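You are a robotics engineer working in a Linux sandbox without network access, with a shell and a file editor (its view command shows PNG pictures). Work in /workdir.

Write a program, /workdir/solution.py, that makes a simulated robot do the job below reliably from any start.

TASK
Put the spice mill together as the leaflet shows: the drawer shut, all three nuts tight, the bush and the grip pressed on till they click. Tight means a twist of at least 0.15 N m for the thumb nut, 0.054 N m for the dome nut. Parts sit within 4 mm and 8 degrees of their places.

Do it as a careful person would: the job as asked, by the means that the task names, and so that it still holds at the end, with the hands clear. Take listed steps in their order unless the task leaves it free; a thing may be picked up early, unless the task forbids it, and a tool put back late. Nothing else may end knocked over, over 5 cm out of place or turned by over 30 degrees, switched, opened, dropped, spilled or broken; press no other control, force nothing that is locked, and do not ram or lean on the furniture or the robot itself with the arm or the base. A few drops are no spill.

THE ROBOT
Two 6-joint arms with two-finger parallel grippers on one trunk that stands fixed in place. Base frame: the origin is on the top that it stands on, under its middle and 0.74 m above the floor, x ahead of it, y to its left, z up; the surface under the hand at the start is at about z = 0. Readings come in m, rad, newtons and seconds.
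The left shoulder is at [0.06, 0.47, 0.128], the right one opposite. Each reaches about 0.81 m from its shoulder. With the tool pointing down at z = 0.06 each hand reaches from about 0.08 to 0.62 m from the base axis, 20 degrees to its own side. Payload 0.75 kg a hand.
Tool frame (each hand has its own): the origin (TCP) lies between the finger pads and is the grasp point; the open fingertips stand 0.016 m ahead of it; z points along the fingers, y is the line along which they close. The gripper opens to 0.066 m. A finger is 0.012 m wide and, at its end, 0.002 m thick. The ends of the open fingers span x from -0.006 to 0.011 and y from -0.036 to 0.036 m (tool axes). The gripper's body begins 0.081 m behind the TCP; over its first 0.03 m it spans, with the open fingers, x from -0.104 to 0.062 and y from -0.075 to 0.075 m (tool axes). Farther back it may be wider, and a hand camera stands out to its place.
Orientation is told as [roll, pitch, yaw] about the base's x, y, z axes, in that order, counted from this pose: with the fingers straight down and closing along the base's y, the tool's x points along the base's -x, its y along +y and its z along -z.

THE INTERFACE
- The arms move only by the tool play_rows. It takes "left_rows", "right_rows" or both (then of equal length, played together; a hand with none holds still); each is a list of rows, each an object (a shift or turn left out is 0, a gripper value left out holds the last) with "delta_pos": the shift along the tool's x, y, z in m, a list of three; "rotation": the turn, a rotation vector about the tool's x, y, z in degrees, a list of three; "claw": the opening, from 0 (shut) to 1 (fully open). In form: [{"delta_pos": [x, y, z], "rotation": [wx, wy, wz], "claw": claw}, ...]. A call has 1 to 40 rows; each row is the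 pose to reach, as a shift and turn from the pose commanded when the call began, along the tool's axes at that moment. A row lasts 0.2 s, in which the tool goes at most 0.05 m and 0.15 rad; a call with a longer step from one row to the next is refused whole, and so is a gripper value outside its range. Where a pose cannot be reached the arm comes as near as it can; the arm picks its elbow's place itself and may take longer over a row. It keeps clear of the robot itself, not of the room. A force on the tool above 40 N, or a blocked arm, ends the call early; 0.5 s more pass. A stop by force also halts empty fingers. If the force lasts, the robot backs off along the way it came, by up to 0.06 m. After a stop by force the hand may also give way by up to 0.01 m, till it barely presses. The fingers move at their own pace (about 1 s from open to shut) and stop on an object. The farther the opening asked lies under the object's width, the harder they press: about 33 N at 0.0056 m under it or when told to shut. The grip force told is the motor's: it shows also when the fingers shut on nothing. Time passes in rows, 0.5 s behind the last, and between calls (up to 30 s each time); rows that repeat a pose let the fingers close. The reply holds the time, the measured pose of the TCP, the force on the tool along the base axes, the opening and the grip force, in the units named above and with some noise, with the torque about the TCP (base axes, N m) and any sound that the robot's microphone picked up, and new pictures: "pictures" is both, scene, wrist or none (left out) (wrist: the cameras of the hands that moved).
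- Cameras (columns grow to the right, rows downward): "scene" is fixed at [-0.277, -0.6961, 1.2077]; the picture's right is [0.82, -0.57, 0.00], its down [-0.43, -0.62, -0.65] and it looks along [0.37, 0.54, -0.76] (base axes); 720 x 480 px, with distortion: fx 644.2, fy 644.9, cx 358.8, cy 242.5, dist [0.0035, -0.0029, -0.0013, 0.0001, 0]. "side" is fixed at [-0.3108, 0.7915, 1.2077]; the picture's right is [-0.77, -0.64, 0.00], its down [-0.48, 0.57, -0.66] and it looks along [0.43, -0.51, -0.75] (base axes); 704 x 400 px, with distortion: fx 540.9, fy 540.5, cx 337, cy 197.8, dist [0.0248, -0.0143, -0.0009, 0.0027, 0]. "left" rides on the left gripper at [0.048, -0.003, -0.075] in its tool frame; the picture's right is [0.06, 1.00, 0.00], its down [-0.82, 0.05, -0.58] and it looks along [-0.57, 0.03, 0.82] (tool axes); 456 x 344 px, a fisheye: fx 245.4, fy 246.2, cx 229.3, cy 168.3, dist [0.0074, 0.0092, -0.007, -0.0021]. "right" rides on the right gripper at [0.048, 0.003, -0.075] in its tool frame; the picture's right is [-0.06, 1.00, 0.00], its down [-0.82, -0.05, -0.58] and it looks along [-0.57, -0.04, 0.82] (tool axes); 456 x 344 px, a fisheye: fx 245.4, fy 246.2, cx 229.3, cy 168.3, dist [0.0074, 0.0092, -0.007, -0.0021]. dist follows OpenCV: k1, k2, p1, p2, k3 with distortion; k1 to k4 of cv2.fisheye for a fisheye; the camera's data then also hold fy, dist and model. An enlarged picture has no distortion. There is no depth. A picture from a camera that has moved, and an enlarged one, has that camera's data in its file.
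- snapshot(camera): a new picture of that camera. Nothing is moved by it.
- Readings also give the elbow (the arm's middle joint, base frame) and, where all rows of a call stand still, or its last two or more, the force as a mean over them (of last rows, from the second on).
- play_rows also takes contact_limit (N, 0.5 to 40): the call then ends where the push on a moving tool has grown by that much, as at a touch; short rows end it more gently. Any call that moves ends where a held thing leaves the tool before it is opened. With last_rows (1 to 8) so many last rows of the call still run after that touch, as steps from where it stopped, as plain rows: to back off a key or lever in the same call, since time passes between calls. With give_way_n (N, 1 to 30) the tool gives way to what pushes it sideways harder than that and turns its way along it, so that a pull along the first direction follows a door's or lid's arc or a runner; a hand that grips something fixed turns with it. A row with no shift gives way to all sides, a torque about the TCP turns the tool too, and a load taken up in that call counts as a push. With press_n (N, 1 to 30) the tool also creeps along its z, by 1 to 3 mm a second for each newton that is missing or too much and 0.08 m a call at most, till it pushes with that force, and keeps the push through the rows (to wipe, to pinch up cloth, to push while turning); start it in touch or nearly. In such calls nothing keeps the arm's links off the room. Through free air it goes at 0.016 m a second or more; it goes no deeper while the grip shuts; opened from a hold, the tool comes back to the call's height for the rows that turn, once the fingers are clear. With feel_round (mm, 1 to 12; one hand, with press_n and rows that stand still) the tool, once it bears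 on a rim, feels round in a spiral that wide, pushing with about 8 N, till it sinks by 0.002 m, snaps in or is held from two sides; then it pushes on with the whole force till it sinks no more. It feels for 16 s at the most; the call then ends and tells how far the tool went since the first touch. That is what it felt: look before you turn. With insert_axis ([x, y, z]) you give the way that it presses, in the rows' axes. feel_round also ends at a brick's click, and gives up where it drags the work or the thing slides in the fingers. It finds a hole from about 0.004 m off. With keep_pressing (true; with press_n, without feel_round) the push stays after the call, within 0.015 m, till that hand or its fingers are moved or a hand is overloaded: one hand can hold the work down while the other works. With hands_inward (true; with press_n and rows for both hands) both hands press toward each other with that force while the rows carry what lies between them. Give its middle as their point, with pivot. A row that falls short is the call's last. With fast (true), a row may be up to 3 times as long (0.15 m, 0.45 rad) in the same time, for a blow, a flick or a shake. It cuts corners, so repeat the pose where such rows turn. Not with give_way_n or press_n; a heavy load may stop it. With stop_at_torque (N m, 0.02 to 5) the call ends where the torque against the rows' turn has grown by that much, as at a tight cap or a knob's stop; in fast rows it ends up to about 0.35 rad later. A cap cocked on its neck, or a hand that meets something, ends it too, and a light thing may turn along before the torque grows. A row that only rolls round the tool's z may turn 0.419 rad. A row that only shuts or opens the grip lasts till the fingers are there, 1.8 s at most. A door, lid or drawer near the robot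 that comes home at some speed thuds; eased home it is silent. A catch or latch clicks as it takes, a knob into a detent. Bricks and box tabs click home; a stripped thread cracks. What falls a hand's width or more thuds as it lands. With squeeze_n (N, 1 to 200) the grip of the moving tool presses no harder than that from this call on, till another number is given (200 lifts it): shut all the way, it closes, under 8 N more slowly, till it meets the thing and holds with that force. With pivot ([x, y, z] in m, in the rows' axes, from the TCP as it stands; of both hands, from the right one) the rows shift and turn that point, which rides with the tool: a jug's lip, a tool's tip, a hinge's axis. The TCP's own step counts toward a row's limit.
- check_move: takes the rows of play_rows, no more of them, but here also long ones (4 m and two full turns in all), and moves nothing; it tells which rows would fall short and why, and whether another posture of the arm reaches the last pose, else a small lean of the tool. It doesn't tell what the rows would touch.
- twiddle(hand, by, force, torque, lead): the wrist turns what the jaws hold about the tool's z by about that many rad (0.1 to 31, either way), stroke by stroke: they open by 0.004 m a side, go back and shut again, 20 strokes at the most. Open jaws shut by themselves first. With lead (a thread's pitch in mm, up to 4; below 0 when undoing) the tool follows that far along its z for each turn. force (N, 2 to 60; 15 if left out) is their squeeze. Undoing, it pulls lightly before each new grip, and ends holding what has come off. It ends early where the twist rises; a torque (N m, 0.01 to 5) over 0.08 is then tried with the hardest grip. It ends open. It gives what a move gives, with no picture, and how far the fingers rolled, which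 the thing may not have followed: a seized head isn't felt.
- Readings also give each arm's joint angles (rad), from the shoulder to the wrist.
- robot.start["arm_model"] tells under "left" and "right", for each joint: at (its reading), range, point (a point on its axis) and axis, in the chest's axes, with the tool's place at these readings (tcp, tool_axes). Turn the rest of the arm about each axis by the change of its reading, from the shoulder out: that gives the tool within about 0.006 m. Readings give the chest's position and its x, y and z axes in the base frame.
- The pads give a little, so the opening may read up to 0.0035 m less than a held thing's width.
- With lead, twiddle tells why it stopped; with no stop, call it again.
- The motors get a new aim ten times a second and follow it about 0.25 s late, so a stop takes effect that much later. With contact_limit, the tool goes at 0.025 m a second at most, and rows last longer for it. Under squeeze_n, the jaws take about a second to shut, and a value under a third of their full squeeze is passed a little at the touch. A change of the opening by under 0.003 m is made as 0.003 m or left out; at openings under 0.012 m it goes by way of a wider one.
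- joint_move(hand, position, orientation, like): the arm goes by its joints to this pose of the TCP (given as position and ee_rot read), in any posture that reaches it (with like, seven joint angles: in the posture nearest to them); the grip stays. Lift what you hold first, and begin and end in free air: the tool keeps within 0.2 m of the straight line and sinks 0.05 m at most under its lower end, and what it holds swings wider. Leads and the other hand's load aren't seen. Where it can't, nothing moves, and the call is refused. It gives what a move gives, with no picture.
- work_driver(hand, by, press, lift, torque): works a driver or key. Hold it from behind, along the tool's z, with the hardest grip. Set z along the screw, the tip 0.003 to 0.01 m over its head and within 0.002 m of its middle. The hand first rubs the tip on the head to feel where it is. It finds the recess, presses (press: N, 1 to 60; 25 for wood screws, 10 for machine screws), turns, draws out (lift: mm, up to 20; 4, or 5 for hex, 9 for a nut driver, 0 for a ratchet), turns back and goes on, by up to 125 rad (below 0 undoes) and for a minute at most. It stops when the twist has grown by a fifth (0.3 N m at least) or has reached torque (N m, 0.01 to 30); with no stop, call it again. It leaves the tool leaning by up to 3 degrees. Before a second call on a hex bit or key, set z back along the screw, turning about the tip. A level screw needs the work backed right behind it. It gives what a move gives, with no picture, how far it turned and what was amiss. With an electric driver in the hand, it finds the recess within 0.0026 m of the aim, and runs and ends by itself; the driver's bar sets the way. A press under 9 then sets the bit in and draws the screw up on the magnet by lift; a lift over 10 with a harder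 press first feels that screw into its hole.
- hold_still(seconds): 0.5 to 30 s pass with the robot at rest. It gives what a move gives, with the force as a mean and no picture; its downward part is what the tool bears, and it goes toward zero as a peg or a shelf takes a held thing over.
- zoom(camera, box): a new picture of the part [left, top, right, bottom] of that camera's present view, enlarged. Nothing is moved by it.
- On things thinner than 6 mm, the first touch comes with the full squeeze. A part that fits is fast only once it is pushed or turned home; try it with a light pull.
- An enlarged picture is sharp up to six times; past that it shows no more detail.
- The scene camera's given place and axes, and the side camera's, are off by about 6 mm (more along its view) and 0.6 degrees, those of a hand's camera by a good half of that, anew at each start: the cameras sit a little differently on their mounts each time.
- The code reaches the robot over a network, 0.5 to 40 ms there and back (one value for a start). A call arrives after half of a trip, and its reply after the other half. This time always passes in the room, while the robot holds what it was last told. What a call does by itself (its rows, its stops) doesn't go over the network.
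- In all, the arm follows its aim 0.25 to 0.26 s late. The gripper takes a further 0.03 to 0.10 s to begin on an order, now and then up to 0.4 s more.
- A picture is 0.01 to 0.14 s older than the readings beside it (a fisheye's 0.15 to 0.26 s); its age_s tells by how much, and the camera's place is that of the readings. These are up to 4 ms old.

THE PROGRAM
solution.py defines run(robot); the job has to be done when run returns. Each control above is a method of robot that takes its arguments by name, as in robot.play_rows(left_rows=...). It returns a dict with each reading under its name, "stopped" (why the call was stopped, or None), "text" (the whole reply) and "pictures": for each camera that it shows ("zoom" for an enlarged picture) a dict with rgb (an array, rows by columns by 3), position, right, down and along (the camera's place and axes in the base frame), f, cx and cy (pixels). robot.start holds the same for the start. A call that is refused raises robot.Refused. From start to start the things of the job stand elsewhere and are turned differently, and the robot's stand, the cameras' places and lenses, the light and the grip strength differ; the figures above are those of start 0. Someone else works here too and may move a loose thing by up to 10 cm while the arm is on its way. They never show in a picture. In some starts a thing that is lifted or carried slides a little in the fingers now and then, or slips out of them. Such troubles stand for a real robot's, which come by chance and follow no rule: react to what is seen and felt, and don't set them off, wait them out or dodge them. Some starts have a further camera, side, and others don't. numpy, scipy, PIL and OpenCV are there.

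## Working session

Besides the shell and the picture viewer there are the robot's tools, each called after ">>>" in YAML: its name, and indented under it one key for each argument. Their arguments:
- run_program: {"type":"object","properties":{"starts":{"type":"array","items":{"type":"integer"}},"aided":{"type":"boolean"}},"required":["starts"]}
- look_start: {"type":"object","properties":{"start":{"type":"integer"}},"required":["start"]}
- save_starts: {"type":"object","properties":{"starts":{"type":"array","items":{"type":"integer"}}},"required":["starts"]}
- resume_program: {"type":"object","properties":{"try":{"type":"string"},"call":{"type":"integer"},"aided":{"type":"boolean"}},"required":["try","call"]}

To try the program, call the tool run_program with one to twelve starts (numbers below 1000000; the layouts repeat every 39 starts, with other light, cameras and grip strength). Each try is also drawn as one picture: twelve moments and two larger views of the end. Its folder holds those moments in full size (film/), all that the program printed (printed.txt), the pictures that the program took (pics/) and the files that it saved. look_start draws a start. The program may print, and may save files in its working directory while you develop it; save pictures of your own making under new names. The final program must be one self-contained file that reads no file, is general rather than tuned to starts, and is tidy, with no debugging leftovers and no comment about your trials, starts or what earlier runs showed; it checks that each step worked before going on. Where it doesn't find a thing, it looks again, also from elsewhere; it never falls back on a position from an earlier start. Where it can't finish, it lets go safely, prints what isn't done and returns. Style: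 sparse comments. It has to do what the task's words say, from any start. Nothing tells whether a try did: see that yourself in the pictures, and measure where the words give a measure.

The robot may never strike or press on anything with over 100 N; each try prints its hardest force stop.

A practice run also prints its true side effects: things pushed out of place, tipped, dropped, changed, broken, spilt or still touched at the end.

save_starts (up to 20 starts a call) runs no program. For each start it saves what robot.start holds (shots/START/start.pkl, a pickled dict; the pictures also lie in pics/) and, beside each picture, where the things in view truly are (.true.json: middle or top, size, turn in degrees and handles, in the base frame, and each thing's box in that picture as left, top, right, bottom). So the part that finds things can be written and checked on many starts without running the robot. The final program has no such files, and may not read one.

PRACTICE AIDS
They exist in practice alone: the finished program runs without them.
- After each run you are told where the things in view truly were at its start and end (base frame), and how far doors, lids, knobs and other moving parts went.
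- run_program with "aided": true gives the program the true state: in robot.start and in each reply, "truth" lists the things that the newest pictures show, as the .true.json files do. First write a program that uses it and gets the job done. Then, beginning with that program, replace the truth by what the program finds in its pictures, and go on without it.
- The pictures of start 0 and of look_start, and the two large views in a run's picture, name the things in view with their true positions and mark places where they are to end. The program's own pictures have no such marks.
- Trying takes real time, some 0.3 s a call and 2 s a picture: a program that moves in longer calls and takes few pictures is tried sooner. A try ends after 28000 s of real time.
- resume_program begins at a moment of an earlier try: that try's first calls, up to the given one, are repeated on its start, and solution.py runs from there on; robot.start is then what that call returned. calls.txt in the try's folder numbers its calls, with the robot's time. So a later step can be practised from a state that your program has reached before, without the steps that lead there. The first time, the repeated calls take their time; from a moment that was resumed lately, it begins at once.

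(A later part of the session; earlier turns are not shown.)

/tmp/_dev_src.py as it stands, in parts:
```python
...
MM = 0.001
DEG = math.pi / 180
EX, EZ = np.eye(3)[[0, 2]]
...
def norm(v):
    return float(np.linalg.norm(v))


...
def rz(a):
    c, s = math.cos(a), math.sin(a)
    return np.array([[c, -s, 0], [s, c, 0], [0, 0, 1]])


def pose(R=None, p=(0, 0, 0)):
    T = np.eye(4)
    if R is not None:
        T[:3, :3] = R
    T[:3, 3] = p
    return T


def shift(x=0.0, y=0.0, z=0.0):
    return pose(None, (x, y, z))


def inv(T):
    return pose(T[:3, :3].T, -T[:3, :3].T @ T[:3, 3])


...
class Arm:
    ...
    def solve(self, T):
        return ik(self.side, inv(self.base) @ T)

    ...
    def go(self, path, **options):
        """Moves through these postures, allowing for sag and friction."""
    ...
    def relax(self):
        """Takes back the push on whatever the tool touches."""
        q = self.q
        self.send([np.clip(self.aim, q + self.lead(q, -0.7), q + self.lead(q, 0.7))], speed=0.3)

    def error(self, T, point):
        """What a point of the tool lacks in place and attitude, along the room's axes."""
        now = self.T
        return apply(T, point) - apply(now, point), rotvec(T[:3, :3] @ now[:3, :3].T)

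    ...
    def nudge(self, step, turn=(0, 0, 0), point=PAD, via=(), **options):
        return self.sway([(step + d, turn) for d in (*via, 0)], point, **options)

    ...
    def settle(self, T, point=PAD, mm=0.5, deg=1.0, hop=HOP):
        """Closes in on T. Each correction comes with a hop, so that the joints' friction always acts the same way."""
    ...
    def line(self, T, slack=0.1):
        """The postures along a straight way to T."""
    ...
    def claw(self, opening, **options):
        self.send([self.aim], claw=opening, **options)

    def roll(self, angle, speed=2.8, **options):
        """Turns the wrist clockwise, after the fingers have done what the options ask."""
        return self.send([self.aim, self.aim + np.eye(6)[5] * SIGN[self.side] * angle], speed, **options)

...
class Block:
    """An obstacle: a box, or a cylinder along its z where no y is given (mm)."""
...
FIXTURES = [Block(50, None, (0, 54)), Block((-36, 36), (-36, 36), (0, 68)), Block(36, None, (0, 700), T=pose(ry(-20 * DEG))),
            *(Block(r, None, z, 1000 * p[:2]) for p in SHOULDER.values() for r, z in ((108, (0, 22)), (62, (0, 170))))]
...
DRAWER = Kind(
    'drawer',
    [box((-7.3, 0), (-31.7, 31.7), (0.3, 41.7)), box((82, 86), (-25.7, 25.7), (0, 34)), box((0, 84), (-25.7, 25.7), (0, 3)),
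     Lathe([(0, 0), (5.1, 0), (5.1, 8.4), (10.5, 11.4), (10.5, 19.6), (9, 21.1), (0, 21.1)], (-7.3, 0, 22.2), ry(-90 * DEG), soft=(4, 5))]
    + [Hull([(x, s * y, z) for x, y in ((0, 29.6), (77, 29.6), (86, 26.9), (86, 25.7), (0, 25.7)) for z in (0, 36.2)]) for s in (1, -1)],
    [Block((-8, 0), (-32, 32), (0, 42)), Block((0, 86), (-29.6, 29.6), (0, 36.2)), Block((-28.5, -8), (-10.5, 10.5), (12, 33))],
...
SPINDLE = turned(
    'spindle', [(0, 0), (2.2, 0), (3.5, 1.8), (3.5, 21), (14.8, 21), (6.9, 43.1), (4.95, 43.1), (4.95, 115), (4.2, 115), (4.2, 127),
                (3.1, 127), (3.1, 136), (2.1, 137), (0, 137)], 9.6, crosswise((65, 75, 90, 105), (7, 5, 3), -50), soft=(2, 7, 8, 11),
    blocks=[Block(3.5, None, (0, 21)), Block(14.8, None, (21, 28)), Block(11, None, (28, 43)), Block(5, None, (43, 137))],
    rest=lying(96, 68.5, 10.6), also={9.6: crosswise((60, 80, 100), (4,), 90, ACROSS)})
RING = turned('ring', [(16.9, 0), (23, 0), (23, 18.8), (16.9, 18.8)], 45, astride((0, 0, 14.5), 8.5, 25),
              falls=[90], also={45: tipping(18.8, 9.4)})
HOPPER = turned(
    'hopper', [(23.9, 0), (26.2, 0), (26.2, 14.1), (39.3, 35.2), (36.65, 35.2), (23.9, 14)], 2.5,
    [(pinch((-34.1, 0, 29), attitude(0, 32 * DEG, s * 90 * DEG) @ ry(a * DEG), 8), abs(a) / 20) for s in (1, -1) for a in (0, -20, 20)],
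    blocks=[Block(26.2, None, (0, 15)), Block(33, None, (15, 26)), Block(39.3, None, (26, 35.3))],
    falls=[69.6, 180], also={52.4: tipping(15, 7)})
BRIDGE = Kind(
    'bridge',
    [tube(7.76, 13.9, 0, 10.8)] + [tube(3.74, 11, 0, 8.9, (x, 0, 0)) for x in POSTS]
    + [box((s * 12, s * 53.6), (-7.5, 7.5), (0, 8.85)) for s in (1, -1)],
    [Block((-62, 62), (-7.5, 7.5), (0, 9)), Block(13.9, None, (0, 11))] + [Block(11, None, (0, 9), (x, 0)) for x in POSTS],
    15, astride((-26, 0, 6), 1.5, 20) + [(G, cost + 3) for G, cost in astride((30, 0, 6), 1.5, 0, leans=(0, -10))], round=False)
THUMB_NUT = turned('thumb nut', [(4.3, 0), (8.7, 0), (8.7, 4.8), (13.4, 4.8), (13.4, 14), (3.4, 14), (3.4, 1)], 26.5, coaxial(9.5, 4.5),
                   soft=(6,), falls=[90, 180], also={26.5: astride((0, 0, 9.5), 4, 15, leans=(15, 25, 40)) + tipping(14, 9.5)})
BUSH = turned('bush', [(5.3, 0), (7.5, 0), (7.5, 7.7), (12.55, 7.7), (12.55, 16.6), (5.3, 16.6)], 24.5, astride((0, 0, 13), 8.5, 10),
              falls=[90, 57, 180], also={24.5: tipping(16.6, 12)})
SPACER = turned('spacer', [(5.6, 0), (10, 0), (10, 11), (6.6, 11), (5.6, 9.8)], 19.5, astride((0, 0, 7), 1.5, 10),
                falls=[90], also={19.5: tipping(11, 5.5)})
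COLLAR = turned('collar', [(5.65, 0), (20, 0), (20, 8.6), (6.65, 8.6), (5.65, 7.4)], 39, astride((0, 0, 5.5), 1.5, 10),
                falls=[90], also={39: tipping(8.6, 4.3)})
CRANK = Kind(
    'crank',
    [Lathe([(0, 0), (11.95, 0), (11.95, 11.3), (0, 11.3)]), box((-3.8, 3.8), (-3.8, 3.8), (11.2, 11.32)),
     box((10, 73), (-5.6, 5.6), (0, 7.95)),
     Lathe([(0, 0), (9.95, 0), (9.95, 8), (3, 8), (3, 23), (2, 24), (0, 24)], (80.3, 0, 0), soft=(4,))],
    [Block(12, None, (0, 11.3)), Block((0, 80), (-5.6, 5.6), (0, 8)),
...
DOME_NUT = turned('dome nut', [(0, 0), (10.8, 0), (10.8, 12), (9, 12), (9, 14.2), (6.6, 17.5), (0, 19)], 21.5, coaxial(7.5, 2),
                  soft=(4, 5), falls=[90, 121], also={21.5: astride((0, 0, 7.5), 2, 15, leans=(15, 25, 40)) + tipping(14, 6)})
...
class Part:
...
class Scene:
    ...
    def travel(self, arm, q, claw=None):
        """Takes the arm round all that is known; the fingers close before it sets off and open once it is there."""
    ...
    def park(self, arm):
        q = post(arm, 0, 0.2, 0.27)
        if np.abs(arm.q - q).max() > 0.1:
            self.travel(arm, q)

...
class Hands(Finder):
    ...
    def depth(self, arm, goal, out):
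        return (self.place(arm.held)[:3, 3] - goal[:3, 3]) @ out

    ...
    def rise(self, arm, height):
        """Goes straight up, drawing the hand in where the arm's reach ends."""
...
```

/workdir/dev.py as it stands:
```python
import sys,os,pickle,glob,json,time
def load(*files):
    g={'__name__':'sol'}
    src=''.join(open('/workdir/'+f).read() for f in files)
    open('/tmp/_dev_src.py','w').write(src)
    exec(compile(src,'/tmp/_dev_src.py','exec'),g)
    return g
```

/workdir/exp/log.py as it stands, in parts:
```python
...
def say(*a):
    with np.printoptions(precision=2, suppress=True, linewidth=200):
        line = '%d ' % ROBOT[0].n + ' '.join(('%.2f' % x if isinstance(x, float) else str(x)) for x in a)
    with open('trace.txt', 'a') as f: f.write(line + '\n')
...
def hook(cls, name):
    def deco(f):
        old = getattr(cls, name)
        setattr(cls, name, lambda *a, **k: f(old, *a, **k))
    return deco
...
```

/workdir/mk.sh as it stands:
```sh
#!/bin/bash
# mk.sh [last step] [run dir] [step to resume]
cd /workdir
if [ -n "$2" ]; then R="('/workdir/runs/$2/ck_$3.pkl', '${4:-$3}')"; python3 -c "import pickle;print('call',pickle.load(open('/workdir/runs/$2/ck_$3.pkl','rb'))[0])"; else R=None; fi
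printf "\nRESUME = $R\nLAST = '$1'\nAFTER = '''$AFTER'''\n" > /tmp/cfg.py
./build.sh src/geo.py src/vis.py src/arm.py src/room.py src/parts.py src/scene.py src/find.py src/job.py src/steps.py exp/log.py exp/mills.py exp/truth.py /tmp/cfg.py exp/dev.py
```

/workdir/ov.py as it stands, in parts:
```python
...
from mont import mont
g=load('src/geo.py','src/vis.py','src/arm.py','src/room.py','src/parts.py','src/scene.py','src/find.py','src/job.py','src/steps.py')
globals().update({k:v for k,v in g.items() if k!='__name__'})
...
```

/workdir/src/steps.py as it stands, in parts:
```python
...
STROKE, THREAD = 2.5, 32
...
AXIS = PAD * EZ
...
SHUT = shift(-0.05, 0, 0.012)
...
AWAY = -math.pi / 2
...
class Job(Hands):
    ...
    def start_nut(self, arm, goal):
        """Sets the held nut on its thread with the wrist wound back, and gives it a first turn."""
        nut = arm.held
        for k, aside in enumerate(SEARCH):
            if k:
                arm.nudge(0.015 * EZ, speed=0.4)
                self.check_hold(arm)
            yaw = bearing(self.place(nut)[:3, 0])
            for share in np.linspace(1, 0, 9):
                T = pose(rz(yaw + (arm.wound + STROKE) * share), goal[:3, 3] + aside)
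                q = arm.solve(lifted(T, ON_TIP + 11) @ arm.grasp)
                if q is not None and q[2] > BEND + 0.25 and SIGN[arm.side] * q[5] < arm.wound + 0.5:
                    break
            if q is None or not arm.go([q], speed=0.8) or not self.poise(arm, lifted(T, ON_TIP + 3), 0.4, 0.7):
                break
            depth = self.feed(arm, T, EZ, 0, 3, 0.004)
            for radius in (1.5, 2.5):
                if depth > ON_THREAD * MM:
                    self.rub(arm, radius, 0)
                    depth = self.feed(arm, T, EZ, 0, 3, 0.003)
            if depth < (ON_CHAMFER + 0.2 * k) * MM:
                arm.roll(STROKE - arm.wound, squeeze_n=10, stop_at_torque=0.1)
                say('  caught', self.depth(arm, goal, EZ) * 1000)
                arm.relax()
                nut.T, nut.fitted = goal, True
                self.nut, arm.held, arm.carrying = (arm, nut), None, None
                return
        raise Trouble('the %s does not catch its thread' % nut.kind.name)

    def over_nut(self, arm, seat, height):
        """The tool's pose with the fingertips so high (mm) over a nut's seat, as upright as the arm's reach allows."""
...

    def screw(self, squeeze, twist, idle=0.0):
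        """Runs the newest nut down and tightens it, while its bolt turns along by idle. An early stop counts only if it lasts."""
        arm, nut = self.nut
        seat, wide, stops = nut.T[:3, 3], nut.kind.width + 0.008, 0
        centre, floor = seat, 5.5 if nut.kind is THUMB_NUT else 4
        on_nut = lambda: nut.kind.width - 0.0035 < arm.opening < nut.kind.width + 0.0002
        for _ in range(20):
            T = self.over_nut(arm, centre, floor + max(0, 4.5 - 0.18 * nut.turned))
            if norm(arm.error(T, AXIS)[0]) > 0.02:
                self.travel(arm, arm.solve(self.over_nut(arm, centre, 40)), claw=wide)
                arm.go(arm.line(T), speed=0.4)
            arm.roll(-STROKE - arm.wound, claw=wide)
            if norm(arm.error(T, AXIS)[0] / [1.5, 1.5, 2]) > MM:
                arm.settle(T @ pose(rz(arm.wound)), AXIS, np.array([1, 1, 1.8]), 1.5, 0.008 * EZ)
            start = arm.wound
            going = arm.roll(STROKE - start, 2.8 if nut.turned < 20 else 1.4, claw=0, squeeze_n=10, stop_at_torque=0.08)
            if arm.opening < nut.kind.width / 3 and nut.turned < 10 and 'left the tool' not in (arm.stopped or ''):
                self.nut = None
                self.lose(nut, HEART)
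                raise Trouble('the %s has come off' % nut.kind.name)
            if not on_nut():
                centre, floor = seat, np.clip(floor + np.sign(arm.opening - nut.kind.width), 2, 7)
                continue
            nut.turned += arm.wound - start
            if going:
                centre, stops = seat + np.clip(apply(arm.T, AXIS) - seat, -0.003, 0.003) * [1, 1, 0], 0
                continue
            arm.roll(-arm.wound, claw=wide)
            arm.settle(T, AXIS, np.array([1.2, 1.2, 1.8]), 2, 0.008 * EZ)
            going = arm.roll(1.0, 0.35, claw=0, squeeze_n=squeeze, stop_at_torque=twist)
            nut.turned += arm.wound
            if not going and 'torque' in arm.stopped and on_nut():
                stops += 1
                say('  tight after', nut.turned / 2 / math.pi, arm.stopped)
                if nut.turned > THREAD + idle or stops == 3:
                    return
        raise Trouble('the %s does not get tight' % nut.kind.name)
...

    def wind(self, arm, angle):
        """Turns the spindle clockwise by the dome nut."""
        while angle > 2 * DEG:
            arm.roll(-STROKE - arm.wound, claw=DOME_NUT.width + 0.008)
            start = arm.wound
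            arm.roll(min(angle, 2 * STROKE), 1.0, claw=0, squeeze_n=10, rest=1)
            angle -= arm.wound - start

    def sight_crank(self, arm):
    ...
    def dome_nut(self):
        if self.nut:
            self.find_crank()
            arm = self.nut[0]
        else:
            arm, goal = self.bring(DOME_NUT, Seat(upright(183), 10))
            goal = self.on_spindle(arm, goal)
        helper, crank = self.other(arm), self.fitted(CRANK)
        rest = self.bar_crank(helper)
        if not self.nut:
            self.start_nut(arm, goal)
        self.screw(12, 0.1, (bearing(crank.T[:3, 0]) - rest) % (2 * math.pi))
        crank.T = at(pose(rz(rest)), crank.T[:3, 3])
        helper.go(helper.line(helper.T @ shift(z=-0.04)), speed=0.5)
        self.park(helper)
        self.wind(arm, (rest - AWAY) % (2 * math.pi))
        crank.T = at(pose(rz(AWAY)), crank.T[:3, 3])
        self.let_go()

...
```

View /workdir/v/m249b.png

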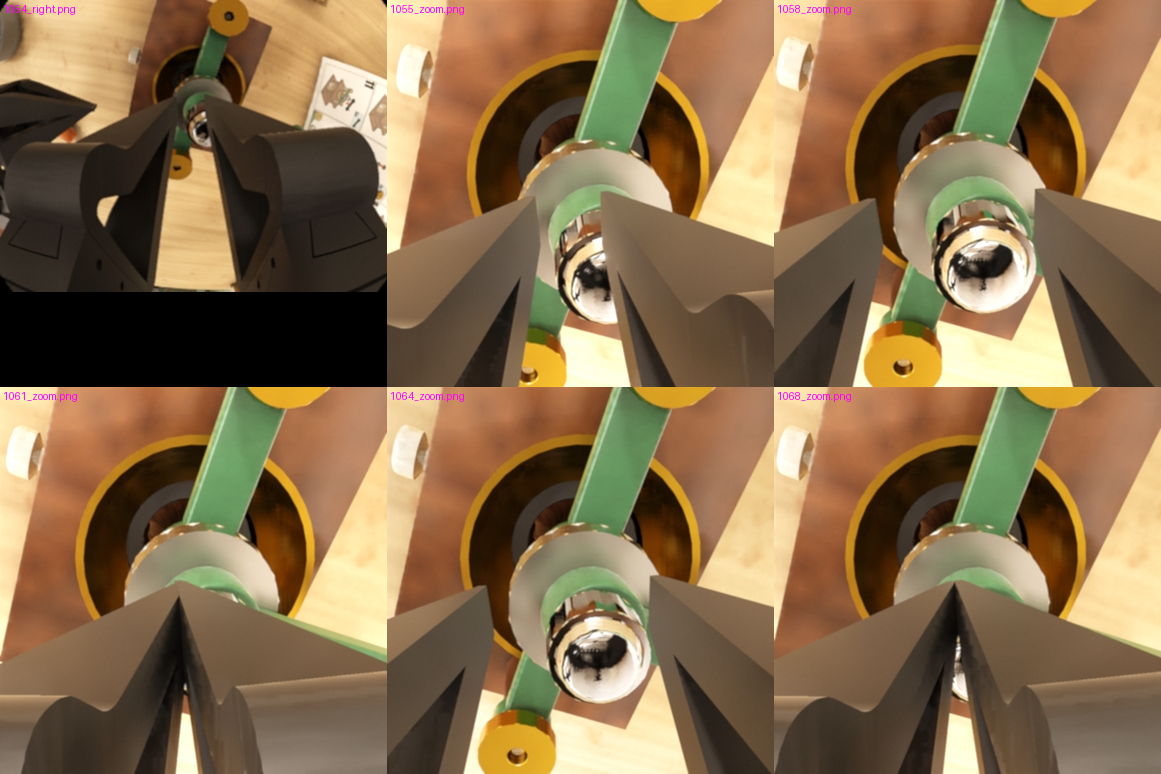

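```bash
cd /workdir && python3 - <<'E'
p='src/steps.py'; s=open(p).read()
def sub(a,b):
    global s
    assert s.count(a)==1,a
    s=s.replace(a,b)
sub('''                arm.roll(STROKE - arm.wound, squeeze_n=10, stop_at_torque=0.1)
                say('  caught', self.depth(arm, goal, EZ) * 1000)
                arm.relax()
                nut.T, nut.fitted = goal, True
                self.nut, arm.held, arm.carrying = (arm, nut), None, None
                return
''','''                nut.T, nut.fitted = goal, True
                self.nut, arm.held, arm.carrying = (arm, nut), None, None
                arm.roll(STROKE - arm.wound, squeeze_n=10, stop_at_torque=0.1)
                say('  caught', ((arm.T @ inv(arm.grasp))[2, 3] - goal[2, 3]) * 1000)
                return arm.relax()
''')
sub('''    def screw(self, squeeze, twist, idle=0.0):
''','''    def wind_back(self, centre, height):
        """Brings the open fingers round the newest nut for a stroke, from above if they have lost it; gives the tool's pose."""
        arm, nut = self.nut
        T, wide = self.over_nut(arm, centre, height), nut.kind.width + 0.008
        if norm(arm.error(T, AXIS)[0] / [8, 8, 14]) > MM:
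            arm.claw(wide)
            self.rise(arm, 0.03)
            self.travel(arm, arm.solve(self.over_nut(arm, centre, 40)))
            arm.go(arm.line(T), speed=0.4)
        arm.roll(-STROKE - arm.wound, claw=wide)
        if norm(arm.error(T, AXIS)[0] / [1.5, 1.5, 2]) > MM:
            arm.settle(T @ pose(rz(arm.wound)), AXIS, np.array([1, 1, 1.8]), 1.5, 0.008 * EZ)
        return T

    def screw(self, squeeze, twist, idle=0.0):
''')
sub("seat, wide, stops = nut.T[:3, 3], nut.kind.width + 0.008, 0\n","seat, stops, misses = nut.T[:3, 3], 0, 0\n")
sub('''            T = self.over_nut(arm, centre, floor + max(0, 4.5 - 0.18 * nut.turned))
            if norm(arm.error(T, AXIS)[0]) > 0.02:
                self.travel(arm, arm.solve(self.over_nut(arm, centre, 40)), claw=wide)
                arm.go(arm.line(T), speed=0.4)
            arm.roll(-STROKE - arm.wound, claw=wide)
            if norm(arm.error(T, AXIS)[0] / [1.5, 1.5, 2]) > MM:
                arm.settle(T @ pose(rz(arm.wound)), AXIS, np.array([1, 1, 1.8]), 1.5, 0.008 * EZ)
            start = arm.wound
''','''            T = self.wind_back(centre, floor + max(0, 4.5 - 0.18 * nut.turned))
            start = arm.wound
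''')
sub('''            if arm.opening < nut.kind.width / 3 and nut.turned < 10 and 'left the tool' not in (arm.stopped or ''):
''','''            misses = misses + 1 if arm.opening < nut.kind.width / 3 and norm(arm.error(T, AXIS)[0]) < 0.008 else 0
            if misses == 3:
''')
sub("            arm.roll(-arm.wound, claw=wide)\n","            arm.roll(-arm.wound, claw=nut.kind.width + 0.008)\n")
sub('''    def wind(self, arm, angle):
        """Turns the spindle clockwise by the dome nut."""
        while angle > 2 * DEG:
            arm.roll(-STROKE - arm.wound, claw=DOME_NUT.width + 0.008)
            start = arm.wound
            arm.roll(min(angle, 2 * STROKE), 1.0, claw=0, squeeze_n=10, rest=1)
            angle -= arm.wound - start
''','''    def wind(self, angle):
        """Turns the spindle clockwise by the dome nut."""
        arm, nut = self.nut
        for _ in range(6):
            if angle > 2 * DEG:
                self.wind_back(nut.T[:3, 3], 4)
                start = arm.wound
                arm.roll(min(angle, 2 * STROKE), 1.0, claw=0, squeeze_n=10, rest=1)
                angle -= arm.wound - start
''')
sub("self.wind(arm, (rest - AWAY)","self.wind((rest - AWAY)")
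open(p,'w').write(s)
E
cat exp/dev.py; cat exp/log.py | head -90; cat build.sh
```

```text
@hook(Finder, 'identify')
def _(old, self, arm, P, least):
    p = old(self, arm, P, least)
    say('  blob', P.mean(0)[:2] * 1000, *([p.kind.name, p.middle * 1000] if p else []))
    return p
@hook(Finder, 'look')
def _(old, self, arm, least):
    old(self, arm, least); say('  look', arm.side, [k.name[:3] for k in self.missing()])
@hook(Hands, 'check_hold')
def _(old, self, arm, *a, **k):
    G0 = arm.grasp
    s = old(self, arm, *a, **k)
    say('  hold', 'open', arm.opening * 1000, six(offset(inv(G0), inv(arm.grasp))))
    return s
@hook(Hands, 'plan')
def _(old, self, part, *a, **k):
    t = time.process_time(); p = old(self, part, *a, **k)
    w = p[1]; say('  plan', p[0].kind.name, '%.1fs' % (time.process_time() - t), w.arm.side, 'final' if p[2] else 'relay', w.cost, w.start[:2, 3] * 1000, w.goal[:2, 3] * 1000, 'lean', [round(math.degrees(math.acos(min(1, -(T @ w.grasp.T)[2, 2])))) for T in (w.start, w.goal)])
    return p
@hook(Hands, 'feed')
def _(old, self, arm, goal, *a, **k):
    n = ROBOT[0].n; d = old(self, arm, goal, *a, **k)
    say('  feed', ROBOT[0].n - n, 'left', d * 1000, six(offset(goal, self.place(arm.held))), 'F', arm.force)
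    return d
@hook(Hands, 'enter')
def _(old, self, arm, mouth, *a, **k):
    say('  enter', mouth[:3, 3] * 1000)
    return old(self, arm, mouth, *a, **k)
@hook(Scene, 'sight_frame')
def _(old, self, arm, p):
    T = old(self, arm, p); say('  frame', list(FITS.values())[-1][4], (apply(T, p) - p) * 1000, six(offset(np.eye(4), T))[3:]); return T
@hook(Scene, 'sight_spindle')
def _(old, self, arm, *a):
    s = old(self, arm, *a); say('  tip', list(FITS.values())[-1][4], self.tip * 1000, self.square.argmax(), [t['yaw'] % 90 for t in ROBOT[0].truth if t['name'] == 'grinding spindle']); return s
@hook(Hands, 'release')
def _(old, self, arm, *a, **k):
    part = arm.held; old(self, arm, *a, **k)
    v = arm.zoom([part.middle], 0.07)
    FITS[(v.pic['n'], 0)] = (v.pic, part.kind.shape, inv(arm.camera) @ part.T, self.bodies(arm, part.middle, part), 0, None, None)
    true_of(self, v.pic, part.kind, part.middle); say('       mine', part.middle * 1000)
@hook(Arm, 'roll')
def _(old, self, *a, **k):
    ok = old(self, *a, **k)
    if 'squeeze_n' in k: say('  roll', ok, self.wound, 'M', self.torque[2], 'F', self.force, 'tip', apply(self.T, PAD * [0, 0, 1]) * 1000, self.opening * 1000)
    return ok
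@hook(Job, 'let_go')
def _(old, self):
    arm, nut = self.nut; old(self); peek(self, arm, nut.T, nut.kind)
@hook(Hands, 'press')
def _(old, self, part, *a):
    ok = old(self, part, *a); peek(self, min(self.arms, key=lambda a: norm(a.T[:2, 3])), part.T, part.kind); return ok
@hook(Arm, 'take')
def _(old, self, reply):
    old(self, reply)
    if getattr(self, 'carrying', None) and reply[self.side + '_gripper_force'] < 8: say('  SLACK', reply[self.side + '_gripper_force'], self.opening * 1000, self.T[:3, 3] * 1000)
def true_of(self, pic, kind, near):
    for t in pic['truth'] or []:
        if TRUE_NAMES.get(t['name'], [0])[0] is kind and norm(apply(inv(self.W), t['centre']) - near) < 0.08:
            say('  TRUE', t['name'], apply(inv(self.W), t['centre']) * 1000, t['yaw'], t['tilt'], t['foot_top_z'], {k: v for k, v in t.items() if k not in ('name', 'centre', 'yaw', 'tilt', 'foot_top_z', 'size', 'box')} or '')
def peek(self, arm, goal, kind):
    v = arm.zoom([goal[:3, 3]])
    FITS[(v.pic['n'], 0)] = (v.pic, kind.shape, inv(arm.camera) @ goal, [arm.hand()], 0, None, None)
    true_of(self, v.pic, kind, goal[:3, 3])
@hook(Scene, 'settle_in')
def _(old, job):
    old(job)
    m = inv(job.origin)[:3, 3]; job.W = shift(round((m[0] - 0.035) / 0.05) * 0.05 + 0.035, round(m[1] / 0.05) * 0.05)
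    say('mill', job.W[:2, 3], six(offset(job.W, inv(job.origin))))
@hook(Finder, 'survey')
def _(old, job):
    old(job)
    for p in true_parts(ROBOT[0].start.get('truth') or [], job.W):
        d = min([norm(p.middle - q.middle) for q in job.parts if q.kind is p.kind] or [1])
        if d > 0.006: say('MISPLACED', p.kind.name, d)
def run(robot):
    ROBOT[0] = robot = Proxy(robot)
    try:
        job, begin = (restore(RESUME[0]), int(RESUME[1])) if RESUME else (Job(robot), 0)
        if AFTER:
            for a in job.arms: a.take(robot.start); a.hold()
            exec(AFTER, globals(), dict(job=job))
        for i, name in list(enumerate(Job.STEPS))[begin:]:
            if i: checkpoint(job, '%d' % i, name)
            job.attempt(getattr(job, name))
            if name == LAST: break
        checkpoint(job, 'end', 'DONE')
    except Exception:
        say('FAILED', traceback.format_exc()[-700:])
    dump()


import pickle, time, sys, types, traceback, base64, zlib, io
LOG, FITS, NOTE = [], {}, ['']
class Proxy:
    def __init__(self, robot, n=0):
        self.r, self.n, self.start, self.Refused, self.truth, self.t = robot, n, robot.start, robot.Refused, None, robot.start['t']
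    def __getattr__(self, name):
        def call(**k):
            out = getattr(self.r, name)(**k)
            self.n += 1
            self.t = out.get('t', self.t)
            if out.get('truth'): self.truth = out['truth']
            for p in (out.get('pictures') or {}).values():
                p['n'], p['truth'] = self.n, out.get('truth')
            if out.get('stopped'): say('STOP', name, out['stopped'])
            for line in out['text'].split('\n'):
                if 'sound' in line or 'heard' in line: say('   ', line)
            LOG.append(dict(tag='call', n=self.n, name=name, text=out['text'], args={a: b for a, b in k.items() if 'rows' not in a}))
            return out
        return call
ROBOT = [None]
def say(*a):
    with np.printoptions(precision=2, suppress=True, linewidth=200):
        line = '%d ' % ROBOT[0].n + ' '.join(('%.2f' % x if isinstance(x, float) else str(x)) for x in a)
    with open('trace.txt', 'a') as f: f.write(line + '\n')
def six(d): return np.r_[d[:3] / MM, d[3:] / DEG]
def hook(cls, name):
    def deco(f):
        old = getattr(cls, name)
        setattr(cls, name, lambda *a, **k: f(old, *a, **k))
    return deco
@hook(Arm, 'send')
def _(old, self, aims, *a, **k):
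    before = self.read.copy()
    ok = old(self, aims, *a, **k)
    LOG.append(dict(tag='move', n=ROBOT[0].n, side=self.side, before=before, read=self.read.copy(), sent=self.sent.copy(), t=ROBOT[0].t, f=self.force, tq=self.torque, opening=self.opening,
                    stopped=self.stopped, zero=self.zero.copy(), T=self.T, held=self.held and (self.held.kind.name, self.T @ inv(self.grasp))))
    return ok
@hook(Arm, 'settle')
def _(old, self, T, point=PAD, *a, **k):
    n, e0 = ROBOT[0].n, self.error(T, point)[0] / MM
    ok = old(self, T, point, *a, **k)
    say('  settle', ok, ROBOT[0].n - n, e0, '->', six(np.r_[self.error(T, point)]))
    return ok
@hook(View, '__init__')
def _(old, self, pic):
    old(self, pic); self.pic = pic
_refine = refine
def refine(view, shape, T, prior, others=(), *a, **k):
    out = _refine(view, shape, T, prior, others, *a, **k)
    key = (view.pic['n'], id(shape) if not k.get('only') else 0)
    if key not in FITS or out[2] > FITS[key][4] :
        FITS[key] = (view.pic, shape, out[0], others, out[2], prior, T)
    return out
_mod = types.ModuleType('sol'); sys.modules['sol'] = _mod
def register():
    for k, v in list(globals().items()):
        if isinstance(v, type) and v.__module__ == globals().get('__name__'):
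            v.__module__ = 'sol'; setattr(_mod, k, v)
def shared():
    return [ROBOT[0], *KINDS, *FRAME_BLOCKS, *FIXTURES]
class Pk(pickle.Pickler):
    def persistent_id(self, o):
        return next((i for i, s in enumerate(self.S) if o is s), None) if isinstance(o, (Proxy, Kind, Block)) else None
class Up(pickle.Unpickler):
    def persistent_load(self, i): return shared()[i]
def checkpoint(job, name, title=''):
    register()
    for a in job.arms: a.wide.maps = {}; a.wide.smooth = a.wide.log = None
    f = io.BytesIO(); p = Pk(f); p.S = shared(); p.dump(job)
    pickle.dump((ROBOT[0].n, f.getvalue()), open('ck_%s.pkl' % name, 'wb'))
    say('==', name, title, 't', ROBOT[0].t)
def restore(path):
    register()
    n, blob = pickle.load(open(path, 'rb'))
    ROBOT[0].n = n
    job = Up(io.BytesIO(blob)).load()
    return job
def dump():
    register()
    pickle.dump(LOG, open('log.pkl', 'wb'))
    pickle.dump(FITS, open('fits.pkl', 'wb'))
TRUE_NAMES = {'mill drawer': (DRAWER, -0.0288), 'grinding spindle': (SPINDLE, 0), 'grinding ring': (RING, 0), 'brass hopper': (HOPPER, 0), 'mill bridge': (BRIDGE, 0),
              'thumb nut': (THUMB_NUT, 0), 'nylon bush': (BUSH, 0), 'spacer': (SPACER, 0), 'notched collar': (COLLAR, 0), 'mill crank': (CRANK, -0.039),
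              'dome nut': (DOME_NUT, 0), 'crank grip': (GRIP, 0), 'spindle block': (WOOD, 0)}
#!/bin/bash
cat "$@" > /workdir/solution.py
python3 -m py_compile /workdir/solution.py
```

```bash
cd /workdir && AFTER='
left, right = job.arms
right.claw(0.035); right.go(right.line(shift(z=0.08) @ right.T), speed=0.5)
left.go(left.line(left.T @ shift(z=-0.05)), speed=0.5); left.go(left.line(shift(z=0.12) @ left.T, 0.6), speed=0.5)
job.fixed = list(FIXTURES) + [Block(90, None, (0, 210), (335, 0))]
job.park(right); job.park(left)
def mock(self):
    for kind, T in ((DRAWER, SHUT), (SPINDLE, shift(z=0.056)), (RING, shift(z=0.088)), (HOPPER, shift(z=0.0945)), (BRIDGE, shift(z=0.1323) @ pose(rz(math.pi / 2))),
                    (THUMB_NUT, shift(0, 0.062, 0.1404)), (THUMB_NUT, shift(0, -0.062, 0.1404)), (BUSH, shift(z=0.135)), (SPACER, shift(z=0.151)), (COLLAR, shift(z=0.162)),
                    (CRANK, shift(z=0.171)), (DOME_NUT, shift(z=0.183))):
        p = Part(kind, T); p.fitted = True; self.parts.append(p)
    p.turned = 9.9; self.nut = (self.arms[1], p); self.arms[0].sounds["snap"] += 1
Job.mock = mock
Job.STEPS = ["settle_in", "mock", "survey", "dome_nut", "grip", "press_grip", "aim_crank", "withdraw"]
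def fault(old, self, *a, count=[0], **k):
    if "squeeze_n" in k:
        count[0] += 1
        if count[0] in (1, 3):
            say("FAULT"); self.nudge(np.array([0, 0, 0.024]), speed=0.3); self.nudge(np.array([-0.004 if count[0] == 1 else 0.011, 0, 0]), speed=0.3)
    return old(self, *a, **k)
hook(Arm, "roll")(fault)
' ./mk.sh x
```

```text
(no output)
```

>>> resume_program:
  try: "046_start249"
  call: 990
  aided: true

```text
start 249: the program ran to its end; ended at 1385 s after 3 calls; force stops 0; side effects: none; picture: runs/048_start249/film.png
truly, at the start (base frame, m): mill drawer middle [0.107, 0.14, 0.021], turned 108.0 degrees; grinding spindle middle [0.303, 0.357, 0.01], turned -129.0 degrees; grinding ring middle [0.083, 0.246, 0.01], turned 120.0 degrees; brass hopper middle [0.492, 0.33, 0.018], turned 92.0 degrees; mill bridge middle [0.425, 0.46, 0.006], turned 109.0 degrees; spacer middle [0.446, -0.159, 0.006], turned 38.0 degrees; notched collar middle [0.311, -0.335, 0.005], turned 41.0 degrees; mill crank middle [0.368, -0.169, 0.012], turned 118.0 degrees; thumb nut middle [0.463, 0.034, 0.007], turned 158.0 degrees; thumb nut middle [0.32, -0.414, 0.007], turned 116.0 degrees; nylon bush middle [0.152, -0.235, 0.009], turned 155.0 degrees; dome nut middle [0.3, -0.203, 0.01], turned -41.0 degrees; crank grip middle [0.162, -0.15, 0.013], turned -34.0 degrees; spindle block middle [0.445, 0.2, 0.011], turned -90.0 degrees; leaflet middle [0.666, -0.093, 0.133], turned -77.0 degrees
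truly, at the end (base frame, m): mill drawer middle [0.313, -0.001, 0.033], turned -90.0 degrees; grinding spindle middle [0.335, 0.0, 0.125], turned -92.0 degrees; grinding ring middle [0.336, 0.0, 0.097], turned -149.0 degrees; brass hopper middle [0.337, -0.001, 0.112], turned -67.0 degrees; mill bridge middle [0.335, 0.001, 0.137], turned 90.0 degrees; spacer middle [0.335, 0.0, 0.157], turned 56.0 degrees; notched collar middle [0.335, 0.0, 0.167], turned -25.0 degrees; mill crank middle [0.375, -0.001, 0.18], turned -2.0 degrees; thumb nut middle [0.335, 0.062, 0.147], turned -87.0 degrees; thumb nut middle [0.335, -0.062, 0.147], turned -85.0 degrees; nylon bush middle [0.335, 0.001, 0.143], turned 59.0 degrees; dome nut middle [0.336, 0.0, 0.197], turned 152.0 degrees; crank grip middle [0.162, -0.15, 0.013], turned -34.0 degrees; spindle block middle [0.445, 0.2, 0.011], turned -90.0 degrees; leaflet middle [0.666, -0.093, 0.133], turned -77.0 degrees
```

```bash
cd /workdir && cat runs/048_start249/trace.txt; tail -5 runs/048_start249/calls.txt
```

```text
3 FAILED Traceback (most recent call last):
  File "solution.py", line 2625, in run
    exec(AFTER, globals(), dict(job=job))
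    ~~~~^^^^^^^^^^^^^^^^^^^^^^^^^^^^^^^^^
  File "<string>", line 3, in <module>
  File "solution.py", line 613, in line
    raise Trouble('a pose is out of reach')
<run_path>.Trouble: a pose is out of reach

989 1377.3 s play_rows
990 1382.0 s play_rows
991 1382.8 s joint_move
992 1383.5 s joint_move
993 1384.8 s play_rows
```

```bash
cd /workdir && cat > /tmp/after249.py <<'E'

left, right = job.arms
right.claw(0.035); job.rise(right, 0.08)
left.go(left.line(left.T @ shift(z=-0.05), 0.6), speed=0.5); job.rise(left, 0.12)
job.fixed = list(FIXTURES) + [Block(90, None, (0, 210), (335, 0))]
job.park(right); job.park(left)
def mock(self):
    for kind, T in ((DRAWER, SHUT), (SPINDLE, shift(z=0.056)), (RING, shift(z=0.088)), (HOPPER, shift(z=0.0945)), (BRIDGE, shift(z=0.1323) @ pose(rz(math.pi / 2))),
                    (THUMB_NUT, shift(0, 0.062, 0.1404)), (THUMB_NUT, shift(0, -0.062, 0.1404)), (BUSH, shift(z=0.135)), (SPACER, shift(z=0.151)), (COLLAR, shift(z=0.162)),
                    (CRANK, shift(z=0.171)), (DOME_NUT, shift(z=0.183))):
        p = Part(kind, T); p.fitted = True; self.parts.append(p)
    p.turned = 9.9; self.nut = (self.arms[1], p); self.arms[0].sounds["snap"] += 1
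Job.mock = mock
Job.STEPS = ["settle_in", "mock", "survey", "dome_nut", "grip", "press_grip", "aim_crank", "withdraw"]
def fault(old, self, *a, count=[0], **k):
    if "squeeze_n" in k:
        count[0] += 1
        if count[0] in (1, 3):
            say("FAULT"); self.nudge(np.array([0, 0, 0.022]), speed=0.3); self.nudge(np.array([-0.004, 0 if count[0] == 1 else -0.011, 0]), speed=0.3)
    return old(self, *a, **k)
hook(Arm, "roll")(fault)
E
AFTER="$(cat /tmp/after249.py)
" ./mk.sh x
```

```text
(no output)
```

>>> resume_program:
  try: "046_start249"
  call: 990
  aided: true

```text
start 249: the program ran to its end; ended at 1886 s after 309 calls; force stops 0; side effects: none; picture: runs/049_start249/film.png
truly, at the start (base frame, m): mill drawer middle [0.107, 0.14, 0.021], turned 108.0 degrees; grinding spindle middle [0.303, 0.357, 0.01], turned -129.0 degrees; grinding ring middle [0.083, 0.246, 0.01], turned 120.0 degrees; brass hopper middle [0.492, 0.33, 0.018], turned 92.0 degrees; mill bridge middle [0.425, 0.46, 0.006], turned 109.0 degrees; spacer middle [0.446, -0.159, 0.006], turned 38.0 degrees; notched collar middle [0.311, -0.335, 0.005], turned 41.0 degrees; mill crank middle [0.368, -0.169, 0.012], turned 118.0 degrees; thumb nut middle [0.463, 0.034, 0.007], turned 158.0 degrees; thumb nut middle [0.32, -0.414, 0.007], turned 116.0 degrees; nylon bush middle [0.152, -0.235, 0.009], turned 155.0 degrees; dome nut middle [0.3, -0.203, 0.01], turned -41.0 degrees; crank grip middle [0.162, -0.15, 0.013], turned -34.0 degrees; spindle block middle [0.445, 0.2, 0.011], turned -90.0 degrees; leaflet middle [0.666, -0.093, 0.133], turned -77.0 degrees
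truly, at the end (base frame, m): mill drawer middle [0.313, -0.001, 0.033], turned -90.0 degrees; grinding spindle middle [0.335, 0.001, 0.125], turned -177.0 degrees; grinding ring middle [0.336, 0.0, 0.097], turned -149.0 degrees; brass hopper middle [0.337, -0.001, 0.112], turned -67.0 degrees; mill bridge middle [0.335, 0.001, 0.137], turned 90.0 degrees; notched collar middle [0.335, 0.001, 0.167], turned -59.0 degrees; mill crank middle [0.335, -0.038, 0.182], turned -91.0 degrees; thumb nut middle [0.335, 0.062, 0.147], turned -87.0 degrees; thumb nut middle [0.335, -0.062, 0.147], turned -85.0 degrees; nylon bush middle [0.335, 0.001, 0.143], turned 57.0 degrees; dome nut middle [0.336, 0.001, 0.193], turned -130.0 degrees; crank grip middle [0.335, -0.08, 0.194], turned 134.0 degrees; spindle block middle [0.445, 0.2, 0.011], turned -90.0 degrees
```

```bash
cd /workdir && awk '/dome_nut/,0' runs/049_start249/trace.txt | cut -c1-190
```

```text
145 == 3 dome_nut t 1609.80
148   pin 0.17 [ 0.88 -1.6   0.01 -0.41  4.69  0.06] 0.05
152   settle True 1 [0.22 0.67 1.89] -> [ 1.54  0.39 -1.27 -0.24 -0.08  0.3 ]
161   settle True 4 [-0.27  1.65  3.32] -> [-0.6  -0.04  0.64  0.02  0.19  0.1 ]
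161 FAULT
163 STOP play_rows stopped in row 6 (right hand): the torque grew by the amount asked; the commanded pose is now the measured one
164   roll False -1.47 M -0.01 F [-1.9 -4.5 -6. ] tip [ -4.89   3.98 187.67] 21.10
168   settle True 3 [ 2.57 -2.05  2.32] -> [ 0.83 -1.2   0.23 -0.28  0.41 -0.51]
169   roll True 0.99 M 0.02 F [1.3 3.4 0.4] tip [  0.29  -0.4  186.03] 20.50
172   settle True 2 [-0.27 -0.08  2.68] -> [-0.31 -0.12 -1.93 -0.59  0.45 -0.42]
172 FAULT
175   roll True 2.49 M -0.01 F [-1.3 -1.7 -2.3] tip [ -5.04 -10.14 209.09] 0.00
184   settle True 4 [ 0.02 -0.73  2.12] -> [ 0.78  0.17 -1.07  0.75 -0.56 -0.12]
185   roll True 2.49 M -0.04 F [3.1 3.7 1.6] tip [  0.81  -1.21 194.18] 20.50
188   settle True 2 [  0.47   0.55 -12.16] -> [ 0.32  0.09 -1.08 -0.18 -0.01 -0.15]
189   roll True 2.49 M 0.01 F [-0.8 -1.9 -6.5] tip [  0.72  -0.56 192.03] 21.10
191   settle True 1 [0.48 0.13 2.14] -> [ 0.05 -0.47  0.15  0.06 -0.32  0.05]
192   roll True 2.49 M 0.02 F [-1.1 -4.4 -8.4] tip [  0.61  -1.03 190.84] 21.20
194   roll True 2.49 M 0.07 F [3.6 4.9 1.3] tip [  0.77  -0.62 192.45] 20.50
196 STOP play_rows stopped in row 27 (right hand): the torque grew by the amount asked; the commanded pose is now the measured one
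197   roll False 2.25 M 0.06 F [-3.  -5.1 -8.2] tip [ -0.4    1.56 191.91] 20.90
202   settle True 4 [ 0.63 -2.07 -6.43] -> [-1.4   0.36 -1.21 -0.55  0.02 -0.03]
203 STOP play_rows stopped in row 9 (right hand): the torque grew by the amount asked; the commanded pose is now the measured one
204   roll False 0.30 M 0.05 F [-2.9 -4.9 -5.7] tip [  0.08  -0.6  187.23] 20.30
204   tight after 5.87 stopped in row 9 (right hand): the torque grew by the amount asked; the commanded pose is now the measured one
206   settle True 1 [ 0.22 -0.91  2.81] -> [ 0.46 -0.28  0.2  -0.31 -0.2  -0.22]
207 STOP play_rows stopped in row 5 (right hand): the torque grew by the amount asked; the commanded pose is now the measured one
208   roll False -2.16 M -0.01 F [-0.2 -0.1  0.6] tip [ -1.66   0.39 186.37] 21.40
212   settle True 3 [ 2.61 -0.27 -3.64] -> [ 0.43 -0.82  1.28  0.   -0.11 -0.29]
213 STOP play_rows stopped in row 12 (right hand): the torque grew by the amount asked; the commanded pose is now the measured one
214   roll False 0.41 M 0.01 F [-2.  -5.7 -5.5] tip [ -0.46  -0.86 186.36] 20.90
214   tight after 5.99 stopped in row 12 (right hand): the torque grew by the amount asked; the commanded pose is now the measured one
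218   settle True 1 [-0.23  0.84  2.85] -> [-0.31  0.46  0.65  1.06 -0.7   0.13]
219   roll True 0.05 M 0.01 F [ 0.1 -0.4  0. ] tip [  2.1    1.15 188.33] 20.70
224   TRUE dome nut [  1.   0. 193.] -123.00 0 [0.184, 0.203] 
224 == 4 grip t 1772.00
228   pin 0.29 [-2.14  0.44  1.   -0.69  2.57 14.24] -75.76
228   plan grip 1.8s left final 0.87 [-160.28 -159.02] [ 21.19 -77.55] lean [34, 50]
233   sight grip 0.34 0.34 [ 3.6  -2.34  4.04] 84.27
233   plan grip 1.9s left final 0.87 [-156.7  -161.37] [ 21.19 -77.55] lean [34, 50]
236   sight grip 0.36 0.36 [-0.28  0.46  0.03] 84.27
240   settle True 2 [-2.9  -1.77  0.29] -> [-0.12  1.28 -0.46 -0.41 -0.92 -0.47]
242   settle True 1 [ 0.87  1.32 -5.45] -> [-0.12 -0.5   0.24 -0.52 -0.25  0.25]
247   hold? 0.26 0.38 [ 0.23  0.05 -0.59  0.02 -0.61  0.01]
247   hold open 26.50 [ 1.6  -0.06  0.04 -0.76 -0.35  0.  ]
249   pin 0.45 [-1.45 -0.05 -1.08 -0.05 -0.48 -0.2 ] -75.96
249   enter [ 20.49 -76.14 191.99]
259   settle True 8 [-3.74 -1.07  3.16] -> [-0.24 -0.29 -0.44 -0.19 -1.04  0.18]
262   feed 3 left -0.81 [ 0.32 -0.7  -8.81  0.53 -0.77 -0.13] F [ 1.1 -5.6  1.2]
264   feed 2 left 0.34 [ 0.   -0.62  0.34  0.62 -0.34 -0.29] F [ 2.7 -6.9  2.9]
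269   TRUE crank grip [ 21. -77. 195.] 151.00 3 [0.177, 0.213] 
269        mine [ 20.97 -75.5  194.03]
269 == 5 press_grip t 1829.90
274   top [-0.15 -3.06  0.62]
279   settle True 3 [-0.68 -0.64  1.09] -> [ 0.25  0.93 -0.23 -0.02  0.36 -0.25]
281   press 10 [2.5 1.8 8.3] [ 0.61 -2.58 -4.34]
282     heard: snap
282   press 15 [ 0.5  1.2 10.8] [ 0.04 -3.05 -5.73]
282   press 20 [ 0.5  1.2 10.8] [ 0.04 -3.05 -5.73]
286   TRUE crank grip [ 20. -77. 194.] 149.00 2 [0.176, 0.212] 
286 == 6 aim_crank t 1856.20
290   top [-0.73  0.73  0.22]
290   aim -75.66
293   settle True 2 [-0.61  1.79  0.63] -> [ 0.06  0.54  0.86  0.28 -0.07  0.06]
299   top [0.47 1.2  0.12]
299   aim -84.89
302   settle True 2 [ 2.17 -0.38  0.27] -> [ 1.01 -0.15 -0.35 -0.25 -0.08 -0.31]
308   top [-0.11  1.21  0.03]
308   aim -90.08
308 == 7 withdraw t 1882.80
309 == end DONE t 1886.30
```

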